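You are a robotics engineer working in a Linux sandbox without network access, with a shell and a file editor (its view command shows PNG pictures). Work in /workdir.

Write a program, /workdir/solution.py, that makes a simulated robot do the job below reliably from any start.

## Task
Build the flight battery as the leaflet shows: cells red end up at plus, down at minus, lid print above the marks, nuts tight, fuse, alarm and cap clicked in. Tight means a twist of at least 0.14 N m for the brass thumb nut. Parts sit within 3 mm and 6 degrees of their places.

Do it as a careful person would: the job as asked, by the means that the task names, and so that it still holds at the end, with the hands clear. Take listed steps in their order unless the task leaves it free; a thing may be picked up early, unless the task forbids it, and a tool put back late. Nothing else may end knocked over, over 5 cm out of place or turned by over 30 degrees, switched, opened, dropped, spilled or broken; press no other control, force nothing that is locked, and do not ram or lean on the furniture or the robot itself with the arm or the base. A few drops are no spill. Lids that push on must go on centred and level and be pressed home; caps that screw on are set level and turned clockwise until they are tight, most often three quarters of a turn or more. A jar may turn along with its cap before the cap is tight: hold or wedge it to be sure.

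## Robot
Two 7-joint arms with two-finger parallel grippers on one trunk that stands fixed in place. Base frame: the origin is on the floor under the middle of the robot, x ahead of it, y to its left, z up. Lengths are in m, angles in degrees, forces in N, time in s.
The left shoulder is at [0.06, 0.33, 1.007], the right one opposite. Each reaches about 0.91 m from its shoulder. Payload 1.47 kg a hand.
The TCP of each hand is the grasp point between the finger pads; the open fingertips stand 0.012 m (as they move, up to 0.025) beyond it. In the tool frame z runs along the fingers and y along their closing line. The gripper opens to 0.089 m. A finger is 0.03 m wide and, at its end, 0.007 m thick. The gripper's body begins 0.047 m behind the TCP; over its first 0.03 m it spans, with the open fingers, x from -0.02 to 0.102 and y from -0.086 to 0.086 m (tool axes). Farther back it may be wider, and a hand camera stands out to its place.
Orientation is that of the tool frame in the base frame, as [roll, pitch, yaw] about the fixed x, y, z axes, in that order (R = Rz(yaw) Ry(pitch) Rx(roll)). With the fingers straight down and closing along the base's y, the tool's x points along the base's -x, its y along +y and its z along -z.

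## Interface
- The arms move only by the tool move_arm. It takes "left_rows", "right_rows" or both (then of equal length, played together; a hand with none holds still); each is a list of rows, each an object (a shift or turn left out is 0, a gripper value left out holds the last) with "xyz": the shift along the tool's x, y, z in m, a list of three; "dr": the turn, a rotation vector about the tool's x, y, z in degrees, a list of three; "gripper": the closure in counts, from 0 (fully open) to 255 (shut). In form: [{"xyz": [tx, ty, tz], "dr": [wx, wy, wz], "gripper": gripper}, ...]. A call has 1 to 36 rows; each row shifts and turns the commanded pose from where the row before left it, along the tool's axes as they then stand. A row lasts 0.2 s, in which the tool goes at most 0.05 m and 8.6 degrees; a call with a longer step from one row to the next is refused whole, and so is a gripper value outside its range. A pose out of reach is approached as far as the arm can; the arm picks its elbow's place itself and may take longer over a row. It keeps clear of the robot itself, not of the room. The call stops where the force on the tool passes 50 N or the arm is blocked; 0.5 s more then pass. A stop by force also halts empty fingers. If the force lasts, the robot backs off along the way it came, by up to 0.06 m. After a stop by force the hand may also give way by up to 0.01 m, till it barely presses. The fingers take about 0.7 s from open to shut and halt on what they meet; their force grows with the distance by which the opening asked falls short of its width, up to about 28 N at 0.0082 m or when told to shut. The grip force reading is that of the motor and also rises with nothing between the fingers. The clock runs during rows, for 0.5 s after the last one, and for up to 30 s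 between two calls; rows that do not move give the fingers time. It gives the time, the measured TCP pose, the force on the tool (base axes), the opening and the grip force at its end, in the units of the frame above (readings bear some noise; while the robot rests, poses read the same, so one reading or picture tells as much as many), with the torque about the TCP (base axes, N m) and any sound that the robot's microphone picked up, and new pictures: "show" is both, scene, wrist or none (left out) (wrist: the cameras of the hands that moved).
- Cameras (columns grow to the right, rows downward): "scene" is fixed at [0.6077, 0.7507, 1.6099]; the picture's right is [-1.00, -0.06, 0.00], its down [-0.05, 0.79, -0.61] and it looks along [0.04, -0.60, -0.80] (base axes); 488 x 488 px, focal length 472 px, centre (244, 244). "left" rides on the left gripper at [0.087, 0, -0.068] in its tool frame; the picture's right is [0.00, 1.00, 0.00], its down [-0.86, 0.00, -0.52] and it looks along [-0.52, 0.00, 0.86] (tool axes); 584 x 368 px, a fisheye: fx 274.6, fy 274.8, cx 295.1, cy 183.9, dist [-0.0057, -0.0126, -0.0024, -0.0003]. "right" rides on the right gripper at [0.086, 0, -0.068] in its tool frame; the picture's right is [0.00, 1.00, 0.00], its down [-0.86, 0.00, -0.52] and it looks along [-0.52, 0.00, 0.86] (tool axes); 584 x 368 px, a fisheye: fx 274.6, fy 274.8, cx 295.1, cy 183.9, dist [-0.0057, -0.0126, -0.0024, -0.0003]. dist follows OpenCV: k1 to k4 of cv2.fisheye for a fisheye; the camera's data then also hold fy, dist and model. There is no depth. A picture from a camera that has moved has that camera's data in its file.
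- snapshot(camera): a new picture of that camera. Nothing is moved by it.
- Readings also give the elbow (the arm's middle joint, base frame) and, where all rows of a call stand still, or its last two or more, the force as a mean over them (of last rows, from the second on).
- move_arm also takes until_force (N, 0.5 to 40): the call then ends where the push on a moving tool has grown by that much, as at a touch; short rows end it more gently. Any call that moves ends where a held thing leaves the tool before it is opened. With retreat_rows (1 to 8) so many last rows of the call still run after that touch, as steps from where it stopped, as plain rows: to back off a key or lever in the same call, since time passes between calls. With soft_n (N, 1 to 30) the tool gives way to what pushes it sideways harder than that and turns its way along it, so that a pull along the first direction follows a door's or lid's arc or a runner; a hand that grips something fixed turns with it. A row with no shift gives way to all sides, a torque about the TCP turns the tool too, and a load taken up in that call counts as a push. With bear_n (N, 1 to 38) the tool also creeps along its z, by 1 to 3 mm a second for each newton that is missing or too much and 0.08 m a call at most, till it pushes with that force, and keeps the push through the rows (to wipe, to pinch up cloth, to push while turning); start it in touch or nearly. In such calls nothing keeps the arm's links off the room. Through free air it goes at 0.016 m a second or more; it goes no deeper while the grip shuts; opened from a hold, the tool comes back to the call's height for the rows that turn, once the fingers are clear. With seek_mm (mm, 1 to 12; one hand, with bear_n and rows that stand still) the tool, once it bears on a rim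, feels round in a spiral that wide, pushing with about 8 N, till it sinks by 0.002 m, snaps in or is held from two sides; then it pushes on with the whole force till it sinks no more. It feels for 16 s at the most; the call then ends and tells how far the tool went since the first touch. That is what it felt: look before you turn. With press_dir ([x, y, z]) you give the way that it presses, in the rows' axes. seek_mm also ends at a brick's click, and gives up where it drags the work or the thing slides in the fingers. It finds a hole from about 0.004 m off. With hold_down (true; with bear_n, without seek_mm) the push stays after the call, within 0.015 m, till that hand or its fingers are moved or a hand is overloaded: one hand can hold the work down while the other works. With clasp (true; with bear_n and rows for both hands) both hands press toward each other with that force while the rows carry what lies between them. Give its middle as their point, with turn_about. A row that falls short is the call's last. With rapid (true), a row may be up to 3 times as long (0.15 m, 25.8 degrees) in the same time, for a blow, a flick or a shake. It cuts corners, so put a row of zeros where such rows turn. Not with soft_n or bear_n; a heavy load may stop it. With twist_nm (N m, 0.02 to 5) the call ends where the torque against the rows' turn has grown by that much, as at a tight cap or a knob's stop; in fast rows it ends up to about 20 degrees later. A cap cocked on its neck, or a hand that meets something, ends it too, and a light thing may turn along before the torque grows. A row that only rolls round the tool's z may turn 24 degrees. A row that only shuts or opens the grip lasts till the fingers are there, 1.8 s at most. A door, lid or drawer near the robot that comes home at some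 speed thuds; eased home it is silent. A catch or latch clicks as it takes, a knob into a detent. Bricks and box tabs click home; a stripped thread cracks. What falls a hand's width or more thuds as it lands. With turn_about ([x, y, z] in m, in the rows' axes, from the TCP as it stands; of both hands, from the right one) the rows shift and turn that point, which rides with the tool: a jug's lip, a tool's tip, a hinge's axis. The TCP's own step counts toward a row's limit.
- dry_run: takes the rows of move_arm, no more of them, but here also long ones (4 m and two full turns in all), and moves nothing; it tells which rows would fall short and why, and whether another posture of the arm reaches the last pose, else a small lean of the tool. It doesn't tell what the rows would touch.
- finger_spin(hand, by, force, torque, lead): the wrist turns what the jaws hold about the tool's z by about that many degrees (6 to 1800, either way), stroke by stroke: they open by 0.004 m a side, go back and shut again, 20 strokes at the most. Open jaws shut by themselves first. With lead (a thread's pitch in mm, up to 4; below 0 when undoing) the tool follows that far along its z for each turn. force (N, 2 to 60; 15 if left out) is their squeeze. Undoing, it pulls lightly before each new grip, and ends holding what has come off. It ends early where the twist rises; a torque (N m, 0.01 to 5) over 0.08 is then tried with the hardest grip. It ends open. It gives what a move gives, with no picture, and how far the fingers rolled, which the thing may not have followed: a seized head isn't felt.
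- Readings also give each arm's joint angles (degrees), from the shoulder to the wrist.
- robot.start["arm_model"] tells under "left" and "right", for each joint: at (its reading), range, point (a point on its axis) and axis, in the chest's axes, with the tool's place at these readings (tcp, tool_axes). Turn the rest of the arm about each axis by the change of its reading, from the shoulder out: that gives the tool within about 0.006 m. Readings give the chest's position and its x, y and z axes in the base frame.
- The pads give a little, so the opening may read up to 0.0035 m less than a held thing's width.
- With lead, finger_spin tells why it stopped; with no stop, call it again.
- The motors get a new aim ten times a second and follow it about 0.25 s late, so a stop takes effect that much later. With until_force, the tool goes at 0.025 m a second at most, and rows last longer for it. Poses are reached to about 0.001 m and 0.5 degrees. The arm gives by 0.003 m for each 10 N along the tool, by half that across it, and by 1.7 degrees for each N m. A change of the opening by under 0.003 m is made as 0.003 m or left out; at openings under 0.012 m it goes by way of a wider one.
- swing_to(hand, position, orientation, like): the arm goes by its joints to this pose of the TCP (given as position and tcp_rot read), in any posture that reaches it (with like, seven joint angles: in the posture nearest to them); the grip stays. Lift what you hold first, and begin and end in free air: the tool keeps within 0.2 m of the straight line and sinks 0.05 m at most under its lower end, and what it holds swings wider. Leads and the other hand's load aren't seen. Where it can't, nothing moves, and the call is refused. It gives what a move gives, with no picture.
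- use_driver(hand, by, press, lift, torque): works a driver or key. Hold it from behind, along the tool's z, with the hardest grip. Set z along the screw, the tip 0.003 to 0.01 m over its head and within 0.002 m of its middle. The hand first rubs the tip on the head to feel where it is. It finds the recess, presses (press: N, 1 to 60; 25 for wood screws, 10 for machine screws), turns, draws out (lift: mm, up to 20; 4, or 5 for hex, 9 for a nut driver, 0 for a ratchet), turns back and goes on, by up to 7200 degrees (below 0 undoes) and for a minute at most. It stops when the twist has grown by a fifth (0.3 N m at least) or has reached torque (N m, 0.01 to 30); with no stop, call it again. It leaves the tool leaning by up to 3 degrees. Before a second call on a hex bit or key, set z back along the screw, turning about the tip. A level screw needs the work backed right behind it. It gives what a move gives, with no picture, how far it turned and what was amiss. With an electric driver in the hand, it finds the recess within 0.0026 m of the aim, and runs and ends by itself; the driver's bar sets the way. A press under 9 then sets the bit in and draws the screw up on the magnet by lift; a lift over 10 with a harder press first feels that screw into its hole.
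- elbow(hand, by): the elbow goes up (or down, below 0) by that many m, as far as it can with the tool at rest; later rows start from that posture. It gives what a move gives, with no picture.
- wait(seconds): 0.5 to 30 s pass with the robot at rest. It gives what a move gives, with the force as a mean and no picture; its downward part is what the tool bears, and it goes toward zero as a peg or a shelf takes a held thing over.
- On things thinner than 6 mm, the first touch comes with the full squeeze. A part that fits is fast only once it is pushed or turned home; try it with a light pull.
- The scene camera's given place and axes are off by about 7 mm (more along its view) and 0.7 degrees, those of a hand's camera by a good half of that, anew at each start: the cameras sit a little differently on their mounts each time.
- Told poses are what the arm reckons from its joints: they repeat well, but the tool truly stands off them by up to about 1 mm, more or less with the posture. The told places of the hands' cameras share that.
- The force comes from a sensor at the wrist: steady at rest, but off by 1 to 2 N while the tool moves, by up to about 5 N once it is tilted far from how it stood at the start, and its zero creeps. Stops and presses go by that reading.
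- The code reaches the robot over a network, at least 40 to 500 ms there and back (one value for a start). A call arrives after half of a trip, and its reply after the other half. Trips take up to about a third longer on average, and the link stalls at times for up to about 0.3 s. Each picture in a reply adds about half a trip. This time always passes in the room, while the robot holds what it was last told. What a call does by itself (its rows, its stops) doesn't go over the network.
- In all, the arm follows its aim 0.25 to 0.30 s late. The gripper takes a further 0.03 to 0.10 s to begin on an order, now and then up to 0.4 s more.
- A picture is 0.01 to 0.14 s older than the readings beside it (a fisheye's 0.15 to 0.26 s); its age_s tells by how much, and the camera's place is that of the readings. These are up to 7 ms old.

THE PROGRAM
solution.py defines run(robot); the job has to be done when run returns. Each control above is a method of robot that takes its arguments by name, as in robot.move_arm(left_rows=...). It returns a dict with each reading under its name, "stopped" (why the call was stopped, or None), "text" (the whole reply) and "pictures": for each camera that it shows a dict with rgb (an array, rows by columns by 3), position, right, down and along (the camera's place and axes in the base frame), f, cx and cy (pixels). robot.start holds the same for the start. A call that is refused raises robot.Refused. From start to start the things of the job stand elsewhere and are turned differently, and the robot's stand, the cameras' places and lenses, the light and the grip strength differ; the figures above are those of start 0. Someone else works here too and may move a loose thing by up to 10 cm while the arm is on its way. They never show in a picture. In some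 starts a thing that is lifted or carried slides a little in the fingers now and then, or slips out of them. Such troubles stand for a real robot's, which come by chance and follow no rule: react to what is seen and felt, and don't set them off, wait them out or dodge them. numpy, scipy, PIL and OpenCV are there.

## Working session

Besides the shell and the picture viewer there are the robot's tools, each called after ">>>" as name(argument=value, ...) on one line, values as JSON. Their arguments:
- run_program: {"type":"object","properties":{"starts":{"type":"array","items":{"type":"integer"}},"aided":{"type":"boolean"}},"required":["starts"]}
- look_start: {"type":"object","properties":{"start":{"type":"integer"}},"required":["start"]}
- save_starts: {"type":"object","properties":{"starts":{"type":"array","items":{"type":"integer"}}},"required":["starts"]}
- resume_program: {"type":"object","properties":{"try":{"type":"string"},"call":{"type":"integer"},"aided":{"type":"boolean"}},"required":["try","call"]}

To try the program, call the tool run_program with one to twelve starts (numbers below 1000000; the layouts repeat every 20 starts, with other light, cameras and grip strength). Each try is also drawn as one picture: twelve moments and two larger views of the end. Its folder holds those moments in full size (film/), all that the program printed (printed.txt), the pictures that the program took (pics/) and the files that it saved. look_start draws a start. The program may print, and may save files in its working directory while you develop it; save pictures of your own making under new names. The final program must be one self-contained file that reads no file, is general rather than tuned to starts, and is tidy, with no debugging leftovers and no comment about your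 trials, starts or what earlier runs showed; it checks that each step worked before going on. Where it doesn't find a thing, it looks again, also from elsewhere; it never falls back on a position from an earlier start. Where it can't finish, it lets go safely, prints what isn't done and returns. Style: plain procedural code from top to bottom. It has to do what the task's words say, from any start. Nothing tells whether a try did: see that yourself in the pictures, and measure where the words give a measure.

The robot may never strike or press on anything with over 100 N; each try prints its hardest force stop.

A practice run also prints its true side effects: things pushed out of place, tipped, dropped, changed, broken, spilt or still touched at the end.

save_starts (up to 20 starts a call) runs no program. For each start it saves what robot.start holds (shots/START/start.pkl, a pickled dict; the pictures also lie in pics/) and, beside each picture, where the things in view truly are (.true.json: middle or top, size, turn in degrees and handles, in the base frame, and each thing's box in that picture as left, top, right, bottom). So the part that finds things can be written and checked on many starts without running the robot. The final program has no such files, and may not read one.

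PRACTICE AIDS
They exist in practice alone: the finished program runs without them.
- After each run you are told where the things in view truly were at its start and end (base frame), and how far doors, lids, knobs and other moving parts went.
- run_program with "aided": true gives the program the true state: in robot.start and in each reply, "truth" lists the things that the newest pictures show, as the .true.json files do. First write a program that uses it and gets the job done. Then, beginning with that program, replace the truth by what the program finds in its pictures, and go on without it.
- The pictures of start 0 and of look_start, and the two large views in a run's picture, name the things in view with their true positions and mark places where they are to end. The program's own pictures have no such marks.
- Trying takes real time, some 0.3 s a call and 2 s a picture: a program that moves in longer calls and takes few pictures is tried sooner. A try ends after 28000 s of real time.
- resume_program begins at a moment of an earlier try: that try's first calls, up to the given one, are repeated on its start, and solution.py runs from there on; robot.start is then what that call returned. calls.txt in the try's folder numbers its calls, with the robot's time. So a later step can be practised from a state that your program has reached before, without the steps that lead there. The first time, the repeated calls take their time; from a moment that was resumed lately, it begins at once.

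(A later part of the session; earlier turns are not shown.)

>>> run_program(starts=[0])

```text
start 0: the program ran to its end; ended at 9 s after 10 calls; force stops 0; side effects: none; picture: runs/003_start0/film.png
truly, at the start (base frame, m): pack base middle [0.683, 0.018, 0.8], turned -68.0 degrees; blue cell middle [0.625, 0.528, 0.775], turned 42.0 degrees; blue cell middle [0.558, 0.271, 0.783], turned -96.0 degrees; blue cell middle [0.623, 0.264, 0.783], turned -96.0 degrees; blue cell middle [0.629, 0.324, 0.783], turned -96.0 degrees; blue cell middle [0.552, 0.211, 0.783], turned -96.0 degrees; blue cell middle [0.617, 0.205, 0.783], turned -96.0 degrees; side panel middle [0.713, 0.255, 0.793], turned -96.0 degrees; side panel middle [0.783, 0.249, 0.793], turned -96.0 degrees; cell grid middle [0.74, -0.294, 0.76], turned -92.0 degrees; copper link middle [0.699, -0.125, 0.748], turned -2.0 degrees; copper link middle [0.52, 0.017, 0.748], turned 70.0 degrees; copper link middle [0.495, -0.24, 0.748], turned 99.0 degrees; pack lid middle [0.854, -0.308, 0.756], turned 111.0 degrees; brass thumb nut middle [0.605, -0.338, 0.755], turned -132.0 degrees; brass thumb nut middle [0.546, -0.423, 0.75], turned -2.0 degrees
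truly, at the end (base frame, m): pack base middle [0.683, 0.018, 0.8], turned -68.0 degrees; blue cell middle [0.625, 0.528, 0.775], turned 42.0 degrees; blue cell middle [0.558, 0.271, 0.783], turned -96.0 degrees; blue cell middle [0.623, 0.264, 0.783], turned -96.0 degrees; blue cell middle [0.629, 0.324, 0.783], turned -96.0 degrees; blue cell middle [0.552, 0.211, 0.783], turned -96.0 degrees; blue cell middle [0.617, 0.205, 0.783], turned -96.0 degrees; side panel middle [0.713, 0.255, 0.793], turned -96.0 degrees; side panel middle [0.783, 0.249, 0.793], turned -96.0 degrees; cell grid middle [0.74, -0.294, 0.76], turned -92.0 degrees; copper link middle [0.699, -0.125, 0.748], turned -2.0 degrees; copper link middle [0.52, 0.017, 0.748], turned 70.0 degrees; copper link middle [0.495, -0.24, 0.748], turned 99.0 degrees; pack lid middle [0.854, -0.308, 0.756], turned 111.0 degrees; brass thumb nut middle [0.605, -0.338, 0.755], turned -132.0 degrees; brass thumb nut middle [0.546, -0.423, 0.75], turned -2.0 degrees
/workdir/runs/003_start0 ['.link', 'solution.py', 'printed.txt', 'pics'] True 2
['Refused', 'start']
right [ 0.45 -0.4   1.09] [0.4498, -0.4, 1.0897] [179.7, 0.0, -179.7] None 1.7 [72.4, -41.8, -56.4, 110.8, -33.6, 94.5, -159.3]
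left [0.75 0.   1.05] [0.7282, 0.0126, 1.0506] [180.0, 18.8, -179.9] None 4.5 [31.0, 55.6, -11.4, 25.4, 1.3, 82.6, -154.0]
taken dict_keys(['stopped', 'text', 'taken', 'pictures'])
left [0.86 0.   0.98] [0.7317, 0.013, 1.0476] [180.0, 19.0, -179.9] None 5.9 [30.4, 57.7, -11.2, 22.0, 1.3, 83.5, -154.1]
left [0.88 0.1  0.97] [0.7382, 0.0177, 1.0435] [180.0, 19.6, -179.9] None 7.1 [29.5, 59.9, -11.4, 18.9, 1.7, 83.8, -154.6]
left [ 0.86 -0.1   0.97] [0.7389, 0.0171, 1.0423] [180.0, 19.6, -179.9] None 8.3 [29.9, 58.4, -11.5, 21.8, 1.5, 82.4, -154.6]
time: 8.3
left_position: [0.7389, 0.0171, 1.0423]
left_tcp_rot: [180.0, 19.6, -179.9]
left_contact_force: [0.3, 0.1, -0.1]
left_wrist_torque: [0.0, 0.02, -0.01]
left_gripper_width: 0.0888
left_grip_force: 0.1
left_joint angles: [29.9, 58.4, -11.5, 21.8, 1.5, 82.4, -154.6]
left_elbow: [0.3049, 0.201, 1.1171]
left hand out of reach, approached as far as the arm can: row 1 (row 1: the arm is stretched; short by 0.036 m and 1.0 degrees)
right_position: [0.45, -0.3998, 1.0896]
right_tcp_rot: [179.9, 0.0, -179.8]
right_contact_force: [0.0, -0.3, 0.1]
right_wrist_torque: [0.05, 0.01, 0.0]
right_gripper_width: 0.0888
right_grip_force: 0.0
right_joint angles: [72.4, -41.6, -56.4, 110.8, -33.6, 94.4, -159.1]
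right_elbow: [0.0491, -0.5081, 1.2449]
left joints allow a turn about the tool's z of: [20.0, -330.0]
chest position: [-0.0001, -0.0, 1.007]
chest axes: [[1.0, 0.0, 0.0], [0.0, 1.0, 0.0], [0.0, 0.0, 1.0]]
```

```bash
cd /workdir; ls -la runs/003_start0 runs/003_start0/pics; cat runs/003_start0/calls.txt | cut -c1-200; python3 -c "
import cv2,glob
f=sorted(glob.glob('runs/003_start0/pics/*left.png'))[-1]
im=cv2.imread(f)[::-1,::-1]
cv2.imwrite('dev/a.png',cv2.resize(im,None,fx=2.5,fy=2.5,interpolation=cv2.INTER_CUBIC))"
```

```text
runs/003_start0:
total 852
drwxr-xr-x 4 agent agent   4096 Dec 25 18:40 .
drwxr-xr-x 4 agent agent   4096 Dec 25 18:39 ..
-rw-r--r-- 1 agent agent    171 Jan  1  1970 calls.txt
drwxr-xr-x 2 agent agent   4096 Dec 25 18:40 film
-rw-r--r-- 1 agent agent 843669 Jan  1  1970 film.png
drwxr-xr-x 2 agent agent   4096 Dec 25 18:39 pics
-rw-r--r-- 1 agent agent   1694 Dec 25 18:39 printed.txt
-rw-r--r-- 1 agent agent   1655 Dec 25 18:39 solution.py

runs/003_start0/pics:
total 2376
drwxr-xr-x 2 agent agent   4096 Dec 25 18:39 .
drwxr-xr-x 4 agent agent   4096 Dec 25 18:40 ..
-rw-r--r-- 1 agent agent    273 Jan  1  1970 000_left.json
-rw-r--r-- 1 agent agent 276049 Jan  1  1970 000_left.png
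-rw-r--r-- 1 agent agent    273 Jan  1  1970 000_right.json
-rw-r--r-- 1 agent agent 319041 Jan  1  1970 000_right.png
-rw-r--r-- 1 agent agent    195 Jan  1  1970 000_scene.json
-rw-r--r-- 1 agent agent 314906 Jan  1  1970 000_scene.png
-rw-r--r-- 1 agent agent    273 Jan  1  1970 003_left.json
-rw-r--r-- 1 agent agent 286444 Jan  1  1970 003_left.png
-rw-r--r-- 1 agent agent    275 Jan  1  1970 006_left.json
-rw-r--r-- 1 agent agent 288566 Jan  1  1970 006_left.png
-rw-r--r-- 1 agent agent    270 Jan  1  1970 008_left.json
-rw-r--r-- 1 agent agent 289690 Jan  1  1970 008_left.png
-rw-r--r-- 1 agent agent    274 Jan  1  1970 010_left.json
-rw-r--r-- 1 agent agent 286922 Jan  1  1970 010_left.png
-rw-r--r-- 1 agent agent    196 Jan  1  1970 011_scene.json
-rw-r--r-- 1 agent agent 317289 Jan  1  1970 011_scene.png
1 1.7 s move_arm
2 4.5 s move_arm
3 4.7 s snapshot
4 5.9 s move_arm
5 6.0 s snapshot
6 7.1 s move_arm
7 7.3 s snapshot
8 8.3 s move_arm
9 8.4 s snapshot
10 8.7 s snapshot
```

View /workdir/dev/a.png

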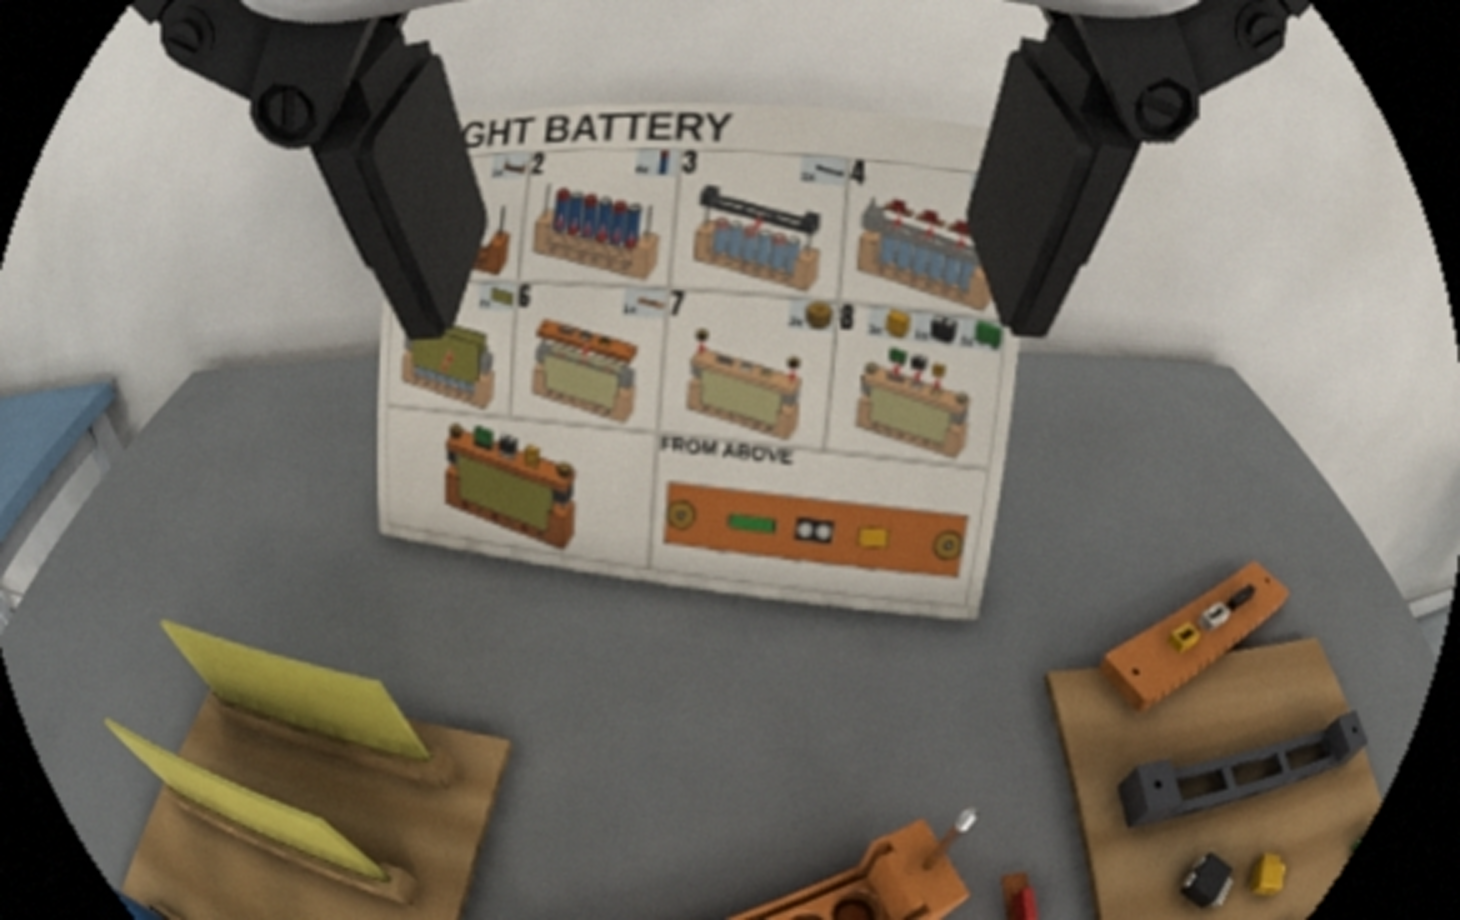

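```bash
cd /workdir; cat > dev/lib.py <<'E'
import numpy as np, os, pickle, time, cv2
from scipy.spatial.transform import Rotation as Rot
S={}
G={}
def init(robot):
    G['robot']=robot; S.update(robot.start)
    G['model']=robot.start.get('arm_model') or pickle.load(open('/workdir/shots/0/start.pkl','rb'))['arm_model']
    G['pics']=[]
def upd(r):
    S.update(r); return r
def rv(v): return Rot.from_rotvec(v).as_matrix()
def Rz(a): return Rot.from_euler('z',a,degrees=True).as_matrix()
def Ry(a): return Rot.from_euler('y',a,degrees=True).as_matrix()
def Rx(a): return Rot.from_euler('x',a,degrees=True).as_matrix()
def pose(h):
    return np.array(S[h+'_position']), Rot.from_euler('xyz',S[h+'_tcp_rot'],degrees=True).as_matrix()
def down(yaw,tilt=0):
    return Rz(yaw)@np.diag([-1,1,-1.])@Ry(-tilt)
def fk(h,q):
    m=G['model'][h]; R=np.eye(3); t=np.zeros(3); P=[];A=[]
    for i in range(7):
        a=np.array(m['axis'][i]); a=a/np.linalg.norm(a); p=np.array(m['point'][i])
        P.append(R@p+t+[0,0,1.007]);A.append(R@a)
        Ri=rv(a*np.radians(q[i]-m['at'][i]))
        t=t+R@(p-Ri@p); R=R@Ri
    return R@np.array(m['tcp'])+t+[0,0,1.007], R@np.array(m['tool_axes']).T, np.array(P), np.array(A)
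def ik(h,p,R,q0,it=60):
    q=np.array(q0,float); rg=np.array(G['model'][h]['range'])
    for k in range(it):
        p1,R1,P,A=fk(h,q)
        e=np.r_[p-p1,0.2*Rot.from_matrix(R@R1.T).as_rotvec()]
        if np.linalg.norm(e)<1e-4: break
        J=np.vstack([np.cross(A,p1-P).T,0.2*A.T])
        dq=np.degrees(J.T@np.linalg.solve(J@J.T+1e-4*np.eye(6),e))
        dq*=min(1,20/np.abs(dq).max())
        q=np.clip(q+dq,rg[:,0]+3,rg[:,1]-3)
    return q,np.linalg.norm(e)
def rows_to(p0,R0,p,R,v=0.045,w=8):
    r=Rot.from_matrix(R0.T@R).as_rotvec()
    n=int(max(1,np.ceil(np.linalg.norm(p-p0)/v),np.ceil(np.degrees(np.linalg.norm(r))/w)))
    rows=[];Rc=R0
    for i in range(n):
        rows.append({'xyz':(Rc.T@(p-p0)/n).tolist(),'dr':np.degrees(r/n).tolist()})
        Rc=Rc@rv(r/n)
    return rows
def goto(h,p,R=None,v=0.045,grip=None,**kw):
    p0,R0=pose(h); p=np.array(p,float)
    if R is None: R=R0
    rows=rows_to(p0,R0,p,R,v)
    if grip is not None: rows[0]['gripper']=grip
    for i in range(0,len(rows),36):
        r=upd(G['robot'].move_arm(**{h+'_rows':rows[i:i+36]},**kw))
        if r['stopped']: break
    extra=[l for l in r['text'].split('\n') if not l.startswith(('left_','right_','chest','time')) and 'joints allow' not in l]
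    print(h,np.round(p,4),S[h+'_position'],S[h+'_tcp_rot'],'F',S[h+'_contact_force'],'w',S[h+'_gripper_width'],r['stopped'],S['time'],extra)
    return r
def swing(h,p,R,like=None):
    kw={} if like is None else {'like':list(map(float,like))}
    try:
        r=upd(G['robot'].swing_to(hand=h,position=list(map(float,p)),orientation=Rot.from_matrix(R).as_euler('xyz',degrees=True).tolist(),**kw))
    except G['robot'].Refused as e:
        print('refused',np.round(p,3),e); return None
    print('swing',h,np.round(p,4),S[h+'_position'],S[h+'_tcp_rot'],r['stopped'],S['time'],S[h+'_joint angles'])
    return r
def snap(c,tag=''):
    r=G['robot'].snapshot(camera=c); pic=dict(r['pictures'][c]); pic['tag']=tag; pic['cam']=c
    if c!='scene': pic['tcp']=pose(c); pic['width']=S[c+'_gripper_width']; pic['q']=S[c+'_joint angles']
    pic['truth']=r.get('truth')
    G['pics'].append(pic); pickle.dump(pic,open('pic%03d.pkl'%(len(G['pics'])-1),'wb'))
    return pic
def look(h,target,dist,yaw,tilt):
    R=down(yaw,tilt); along=R@np.array([-0.5177,0,0.8556])
    p=np.array(target)-dist*along-R@np.array([0.0865,0,-0.0675])
    return p,R
def project(pic,X):
    X=np.asarray(X,float)-pic['position']
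    x,y,z=X@pic['right'],X@pic['down'],X@pic['along']
    if pic.get('model')!='fisheye': return np.stack([pic['cx']+pic['f']*x/z,pic['cy']+pic['f']*y/z],-1)
    r=np.hypot(x,y)+1e-12; th=np.arctan2(r,z); k=pic['dist']; t2=th*th
    d=th*(1+t2*(k[0]+t2*(k[1]+t2*(k[2]+t2*k[3]))))/r
    return np.stack([pic['cx']+pic['f']*x*d,pic['cy']+pic['fy']*y*d],-1)
def ray(pic,uv):
    uv=np.asarray(uv,float); x=(uv[...,0]-pic['cx'])/pic['f']; y=(uv[...,1]-pic['cy'])/pic.get('fy',pic['f'])
    if pic.get('model')=='fisheye':
        d=np.hypot(x,y)+1e-12; th=d.copy(); k=pic['dist']
        for _ in range(8):
            t2=th*th; th=d/(1+t2*(k[0]+t2*(k[1]+t2*(k[2]+t2*k[3]))))
        x,y,z=x/d*np.sin(th),y/d*np.sin(th),np.cos(th)
    else: z=np.ones_like(x)
    v=x[...,None]*pic['right']+y[...,None]*pic['down']+z[...,None]*pic['along']
    return v/np.linalg.norm(v,axis=-1,keepdims=True)
def ortho(pic,o,ex,ey,xr,yr,res):
    xs=np.arange(xr[0],xr[1],res); ys=np.arange(yr[1],yr[0],-res)
    X=np.asarray(o)+xs[None,:,None]*np.asarray(ex)+ys[:,None,None]*np.asarray(ey)
    uv=project(pic,X).astype(np.float32)
    return cv2.remap(pic['rgb'],uv[...,0],uv[...,1],cv2.INTER_CUBIC)
def load(run):
    import glob
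    d=glob.glob('/workdir/runs/%03d_*'%run)[0]
    return [pickle.load(open(f,'rb')) for f in sorted(glob.glob(d+'/pic*.pkl'))]
def sheet(ims,cols,name='/workdir/dev/a.png'):
    h=max(i.shape[0] for i in ims);w=max(i.shape[1] for i in ims)
    out=np.zeros((h*((len(ims)+cols-1)//cols),w*cols,3),np.uint8)
    for k,i in enumerate(ims): out[k//cols*h:k//cols*h+i.shape[0],k%cols*w:k%cols*w+i.shape[1]]=i
    cv2.imwrite(name,out[:,:,::-1])
E
cat > dev/t1.py <<'E'
from lib import *
st=pickle.load(open('/workdir/shots/3/start.pkl','rb'))
G['model']=pickle.load(open('/workdir/shots/0/start.pkl','rb'))['arm_model']
np.set_printoptions(precision=4,suppress=True)
for h in('left','right'):
    p,R,P,A=fk(h,st[h+'_joint angles']); print(p,st[h+'_position'],Rot.from_matrix(R).as_euler('xyz',degrees=True),st[h+'_joint angles'])
    p,R,P,A=fk(h,np.zeros(7)); print(p,R,P,A,sep='\n')
E
cd dev; python3 t1.py
cd ..; cat > solution.py <<'E'
import sys; sys.path.insert(0,'/workdir/dev')
from lib import *
def run(robot):
    init(robot)
    goto('right',[0.45,-0.5,1.09],down(0))
    goto('left',[0.7,0.1,1.0],down(0,30))
    for p,y,t in [([0.88,0.12,1.0],0,35),([0.89,0.13,0.92],0,45),([0.86,0.02,0.92],-15,50),([0.85,0.03,1.02],-15,50)]:
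        goto('left',p,down(y,t)); snap('left')
    goto('left',[0.6,0.1,1.0],down(0,0))
    b=np.array([0.683,0.018,0.77])
    for off,d,y,t in [((0,0,0),0.19,22,0),((0,0,0),0.2,22,-30),((0.02,-0.05,0.02),0.17,-20,-15),((-0.02,0.05,0.02),0.17,22,-20)]:
        goto('left',*look('left',b+off,d,y,t)); snap('left')
    goto('left',[0.5,0.3,1.0],down(0,0))
    goto('left',*look('left',[0.6,0.26,0.77],0.2,0,-10)); snap('left')
    goto('left',*look('left',[0.74,0.25,0.79],0.2,0,0)); snap('left')
    goto('left',[0.5,0.4,1.05],down(0,0))
    for tg,d,y,t in [([0.64,-0.3,0.75],0.15,0,0),([0.64,-0.3,0.75],0.16,0,-25),([0.64,-0.3,0.75],0.15,70,0),([0.64,-0.3,0.75],0.15,-70,0),([0.74,-0.294,0.76],0.16,0,-20),([0.74,-0.294,0.76],0.15,0,10),([0.854,-0.308,0.76],0.15,10,20),([0.854,-0.308,0.76],0.17,0,5),([0.495,-0.24,0.748],0.14,0,0),([0.546,-0.423,0.75],0.14,0,0)]:
        goto('right',*look('right',tg,d,y,t)); snap('right')
E
```

```text
[0.4468 0.6716 1.0049] [0.4467, 0.672, 1.005] [-179.9665    0.0145 -179.8375] [-23.2, 8.1, -19.6, 101.4, 2.9, 71.0, 136.6]
[-0.0409  0.33    1.8893]
[[-1.  0. -0.]
 [-0. -1.  0.]
 [-0.  0.  1.]]
[[ 0.06    0.33    1.007 ]
 [ 0.06    0.33    1.007 ]
 [ 0.06    0.33    1.3   ]
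 [ 0.1125  0.33    1.3   ]
 [ 0.035   0.33    1.6425]
 [ 0.035   0.33    1.6425]
 [-0.0409  0.33    1.7395]]
[[ 0.      0.     -1.    ]
 [ 0.0001  1.      0.    ]
 [ 0.      0.0001 -1.    ]
 [ 0.      1.     -0.    ]
 [ 0.0001  0.     -1.    ]
 [ 0.      1.     -0.    ]
 [ 0.     -0.     -1.    ]]
[ 0.3457 -0.6114  1.0242] [0.3457, -0.6107, 1.0235] [-179.912     0.1198  179.8404] [-34.7, -15.2, -8.8, 123.1, -2.4, 71.8, 137.7]
[-0.0409 -0.3301  1.8893]
[[-1.     -0.0001 -0.0001]
 [ 0.0001 -1.      0.0001]
 [-0.0001  0.0001  1.    ]]
[[ 0.06   -0.33    1.007 ]
 [ 0.06   -0.33    1.007 ]
 [ 0.06   -0.33    1.3   ]
 [ 0.1125 -0.3301  1.3   ]
 [ 0.035  -0.33    1.6425]
 [ 0.035  -0.33    1.6425]
 [-0.0409 -0.33    1.7395]]
[[ 0.      0.      1.    ]
 [ 0.      1.      0.    ]
 [-0.0001 -0.      1.    ]
 [ 0.0001  1.     -0.    ]
 [-0.0002  0.      1.    ]
 [ 0.0001  1.     -0.    ]
 [-0.0001  0.0001  1.    ]]
```

>>> run_program(starts=[0], aided=true)

```text
start 0: the program ran to its end; ended at 58 s after 45 calls; force stops 0; side effects: none; picture: runs/004_start0/film.png
truly, at the start (base frame, m): pack base middle [0.683, 0.018, 0.8], turned -68.0 degrees; blue cell middle [0.625, 0.528, 0.775], turned 42.0 degrees; blue cell middle [0.558, 0.271, 0.783], turned -96.0 degrees; blue cell middle [0.623, 0.264, 0.783], turned -96.0 degrees; blue cell middle [0.629, 0.324, 0.783], turned -96.0 degrees; blue cell middle [0.552, 0.211, 0.783], turned -96.0 degrees; blue cell middle [0.617, 0.205, 0.783], turned -96.0 degrees; side panel middle [0.713, 0.255, 0.793], turned -96.0 degrees; side panel middle [0.783, 0.249, 0.793], turned -96.0 degrees; cell grid middle [0.74, -0.294, 0.76], turned -92.0 degrees; copper link middle [0.699, -0.125, 0.748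], turned -2.0 degrees; copper link middle [0.52, 0.017, 0.748], turned 70.0 degrees; copper link middle [0.495, -0.24, 0.748], turned 99.0 degrees; pack lid middle [0.854, -0.308, 0.756], turned 111.0 degrees; brass thumb nut middle [0.605, -0.338, 0.755], turned -132.0 degrees; brass thumb nut middle [0.546, -0.423, 0.75], turned -2.0 degrees
truly, at the end (base frame, m): pack base middle [0.683, 0.018, 0.8], turned -68.0 degrees; blue cell middle [0.625, 0.528, 0.775], turned 42.0 degrees; blue cell middle [0.558, 0.271, 0.783], turned -96.0 degrees; blue cell middle [0.623, 0.264, 0.783], turned -96.0 degrees; blue cell middle [0.629, 0.324, 0.783], turned -96.0 degrees; blue cell middle [0.552, 0.211, 0.783], turned -96.0 degrees; blue cell middle [0.617, 0.205, 0.783], turned -96.0 degrees; side panel middle [0.713, 0.255, 0.793], turned -96.0 degrees; side panel middle [0.783, 0.249, 0.793], turned -96.0 degrees; cell grid middle [0.74, -0.294, 0.76], turned -92.0 degrees; copper link middle [0.699, -0.125, 0.748], turned -2.0 degrees; copper link middle [0.52, 0.017, 0.748], turned 70.0 degrees; copper link middle [0.495, -0.24, 0.748], turned 99.0 degrees; pack lid middle [0.854, -0.308, 0.756], turned 111.0 degrees; brass thumb nut middle [0.605, -0.338, 0.755], turned -132.0 degrees; brass thumb nut middle [0.546, -0.423, 0.75], turned -2.0 degrees
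.0, 0.1, 0.0] w 0.0888 None 21.4 ['left hand out of reach, approached as far as the arm can: row 1 (row 1: the arm is stretched; short by 0.012 m and 7.0 degrees)']
left [0.6864 0.0775 0.8638] [0.6801, 0.022, 0.8658] [-179.8, -7.8, -158.7] F [0.0, 0.1, 0.0] w 0.0888 None 22.6 ['left hand out of reach, approached as far as the arm can: row 1 (row 1: the arm is stretched; short by 0.026 m and 6.0 degrees)']
left [0.5 0.3 1. ] [0.4993, 0.2998, 0.9999] [179.7, -0.1, -179.9] F [0.1, 0.1, 0.0] w 0.0888 None 26.3 []
left [0.6012 0.26   0.875 ] [0.6002, 0.2601, 0.8761] [-179.8, -10.0, -180.0] F [-0.1, -0.1, -0.1] w 0.0888 None 28.6 []
left [0.723  0.25   0.8936] [0.723, 0.251, 0.8931] [-179.8, -0.3, 180.0] F [0.2, 0.1, -0.2] w 0.0888 None 30.4 []
left [0.5  0.4  1.05] [0.5006, 0.397, 1.0504] [179.8, 0.0, -179.9] F [-0.1, -0.1, 0.0] w 0.0888 None 33.8 []
right [ 0.6488 -0.3     0.8108] [0.6487, -0.3002, 0.8105] [-179.7, -0.3, 179.6] F [0.2, -0.6, 0.0] w 0.0888 None 36.3 []
right [ 0.6727 -0.3     0.8113] [0.6709, -0.2999, 0.8105] [179.8, -24.6, -179.8] F [0.2, 0.0, 0.2] w 0.0888 None 38.5 []
right [ 0.643  -0.2917  0.8108] [0.6608, -0.2965, 0.8123] [175.9, -14.6, -150.0] F [0.2, 0.2, 0.4] w 0.0888 None 40.5 ['right hand out of reach, approached as far as the arm can: row 5 (row 5: joint 7 at its end (1 is at the shoulder); short by 0.002 m and 7.0 degrees)']
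right [ 0.643  -0.3083  0.8108] [0.6432, -0.3089, 0.8101] [180.0, 0.0, 109.8] F [0.0, -0.1, 0.1] w 0.0888 None 44.1 []
right [ 0.7672 -0.294   0.824 ] [0.722, -0.2998, 0.8187] [-177.2, -13.0, 154.5] F [0.0, -0.9, 0.0] w 0.0888 None 46.8 ['right hand out of reach, approached as far as the arm can: row 7 (row 7: the arm is stretched; short by 0.008 m and 4.0 degrees)']
right [ 0.7381 -0.294   0.8215] [0.7384, -0.2928, 0.8211] [-179.6, 10.1, -180.0] F [0.1, -0.8, -0.1] w 0.0888 None 48.8 []
right [ 0.8417 -0.3102  0.8202] [0.841, -0.3097, 0.8203] [179.8, 20.0, -170.0] F [0.1, -0.3, 0.2] w 0.0888 None 50.5 []
right [ 0.8457 -0.308   0.8375] [0.8428, -0.31, 0.8264] [179.3, 15.0, -173.5] F [-0.1, -0.3, 0.0] w 0.0888 None 52.1 ['right hand out of reach, approached as far as the arm can: row 2 (row 2: joint 7 at its end (1 is at the shoulder); short by 0.006 m and 6.0 degrees)']
right [ 0.509  -0.24    0.8003] [0.5086, -0.2402, 0.8001] [-180.0, 0.4, 179.9] F [0.3, -0.4, -0.1] w 0.0888 None 55.0 []
right [ 0.56   -0.423   0.8023] [0.5605, -0.4219, 0.8024] [-179.9, -0.3, -179.8] F [0.1, -0.4, -0.1] w 0.0888 None 57.8 []
```

```bash
cd /workdir/dev; python3 -c "
from lib import *
P=load(4); print(len(P))
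up=lambda p,s=1.7: cv2.resize(p['rgb'][::-1,::-1][:,60:524],None,fx=s,fy=s,interpolation=cv2.INTER_CUBIC)
sheet([up(p) for p in P[:4]],2)
sheet([up(p) for p in P[4:10]],2,'b.png')
sheet([up(p) for p in P[10:16]],2,'c.png')
sheet([up(p) for p in P[16:20]],2,'d.png')
print(P[10]['truth'])
"
```

```text
20
[{'name': 'pack base', 'centre': [0.683, 0.018, 0.8], 'size': [0.198, 0.042, 0.12], 'yaw': -68.0, 'tilt': 0, 'foot_top_z': [0.74, 0.86]}, {'name': 'blue cell', 'centre': [0.625, 0.528, 0.775], 'size': [0.021, 0.021, 0.07], 'yaw': 42.0, 'tilt': 0, 'foot_top_z': [0.74, 0.81]}, {'name': 'blue cell', 'centre': [0.558, 0.271, 0.783], 'size': [0.021, 0.021, 0.07], 'yaw': -96.0, 'tilt': 180, 'foot_top_z': [0.748, 0.818]}, {'name': 'blue cell', 'centre': [0.623, 0.264, 0.783], 'size': [0.021, 0.021, 0.07], 'yaw': -96.0, 'tilt': 0, 'foot_top_z': [0.748, 0.818]}, {'name': 'blue cell', 'centre': [0.629, 0.324, 0.783], 'size': [0.021, 0.021, 0.07], 'yaw': -96.0, 'tilt': 180, 'foot_top_z': [0.748, 0.818]}, {'name': 'blue cell', 'centre': [0.552, 0.211, 0.783], 'size': [0.021, 0.021, 0.07], 'yaw': -96.0, 'tilt': 0, 'foot_top_z': [0.748, 0.818]}, {'name': 'blue cell', 'centre': [0.617, 0.205, 0.783], 'size': [0.021, 0.021, 0.07], 'yaw': -96.0, 'tilt': 180, 'foot_top_z': [0.748, 0.818]}, {'name': 'side panel', 'centre': [0.713, 0.255, 0.793], 'size': [0.158, 0.003, 0.089], 'yaw': -96.0, 'tilt': 1, 'foot_top_z': [0.748, 0.837]}, {'name': 'side panel', 'centre': [0.783, 0.249, 0.793], 'size': [0.158, 0.003, 0.089], 'yaw': -96.0, 'tilt': 1, 'foot_top_z': [0.748, 0.837]}, {'name': 'cell grid', 'centre': [0.74, -0.294, 0.76], 'size': [0.198, 0.028, 0.025], 'yaw': -92.0, 'tilt': 0, 'foot_top_z': [0.748, 0.773]}, {'name': 'copper link', 'centre': [0.699, -0.125, 0.748], 'size': [0.042, 0.014,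 0.016], 'yaw': -2.0, 'tilt': 0, 'foot_top_z': [0.74, 0.756]}, {'name': 'copper link', 'centre': [0.52, 0.017, 0.748], 'size': [0.042, 0.014, 0.016], 'yaw': 70.0, 'tilt': 0, 'foot_top_z': [0.74, 0.756]}, {'name': 'copper link', 'centre': [0.495, -0.24, 0.748], 'size': [0.042, 0.014, 0.016], 'yaw': 99.0, 'tilt': 0, 'foot_top_z': [0.74, 0.756]}, {'name': 'pack lid', 'centre': [0.854, -0.308, 0.756], 'size': [0.198, 0.042, 0.02], 'yaw': 111.0, 'tilt': 6, 'foot_top_z': [0.74, 0.772]}, {'name': 'brass thumb nut', 'centre': [0.605, -0.338, 0.755], 'size': [0.02, 0.02, 0.015], 'yaw': -132.0, 'tilt': 0, 'foot_top_z': [0.748, 0.763]}, {'name': 'brass thumb nut', 'centre': [0.546, -0.423, 0.75], 'size': [0.02, 0.02, 0.015], 'yaw': -2.0, 'tilt': 90, 'foot_top_z': [0.737, 0.762]}]
```

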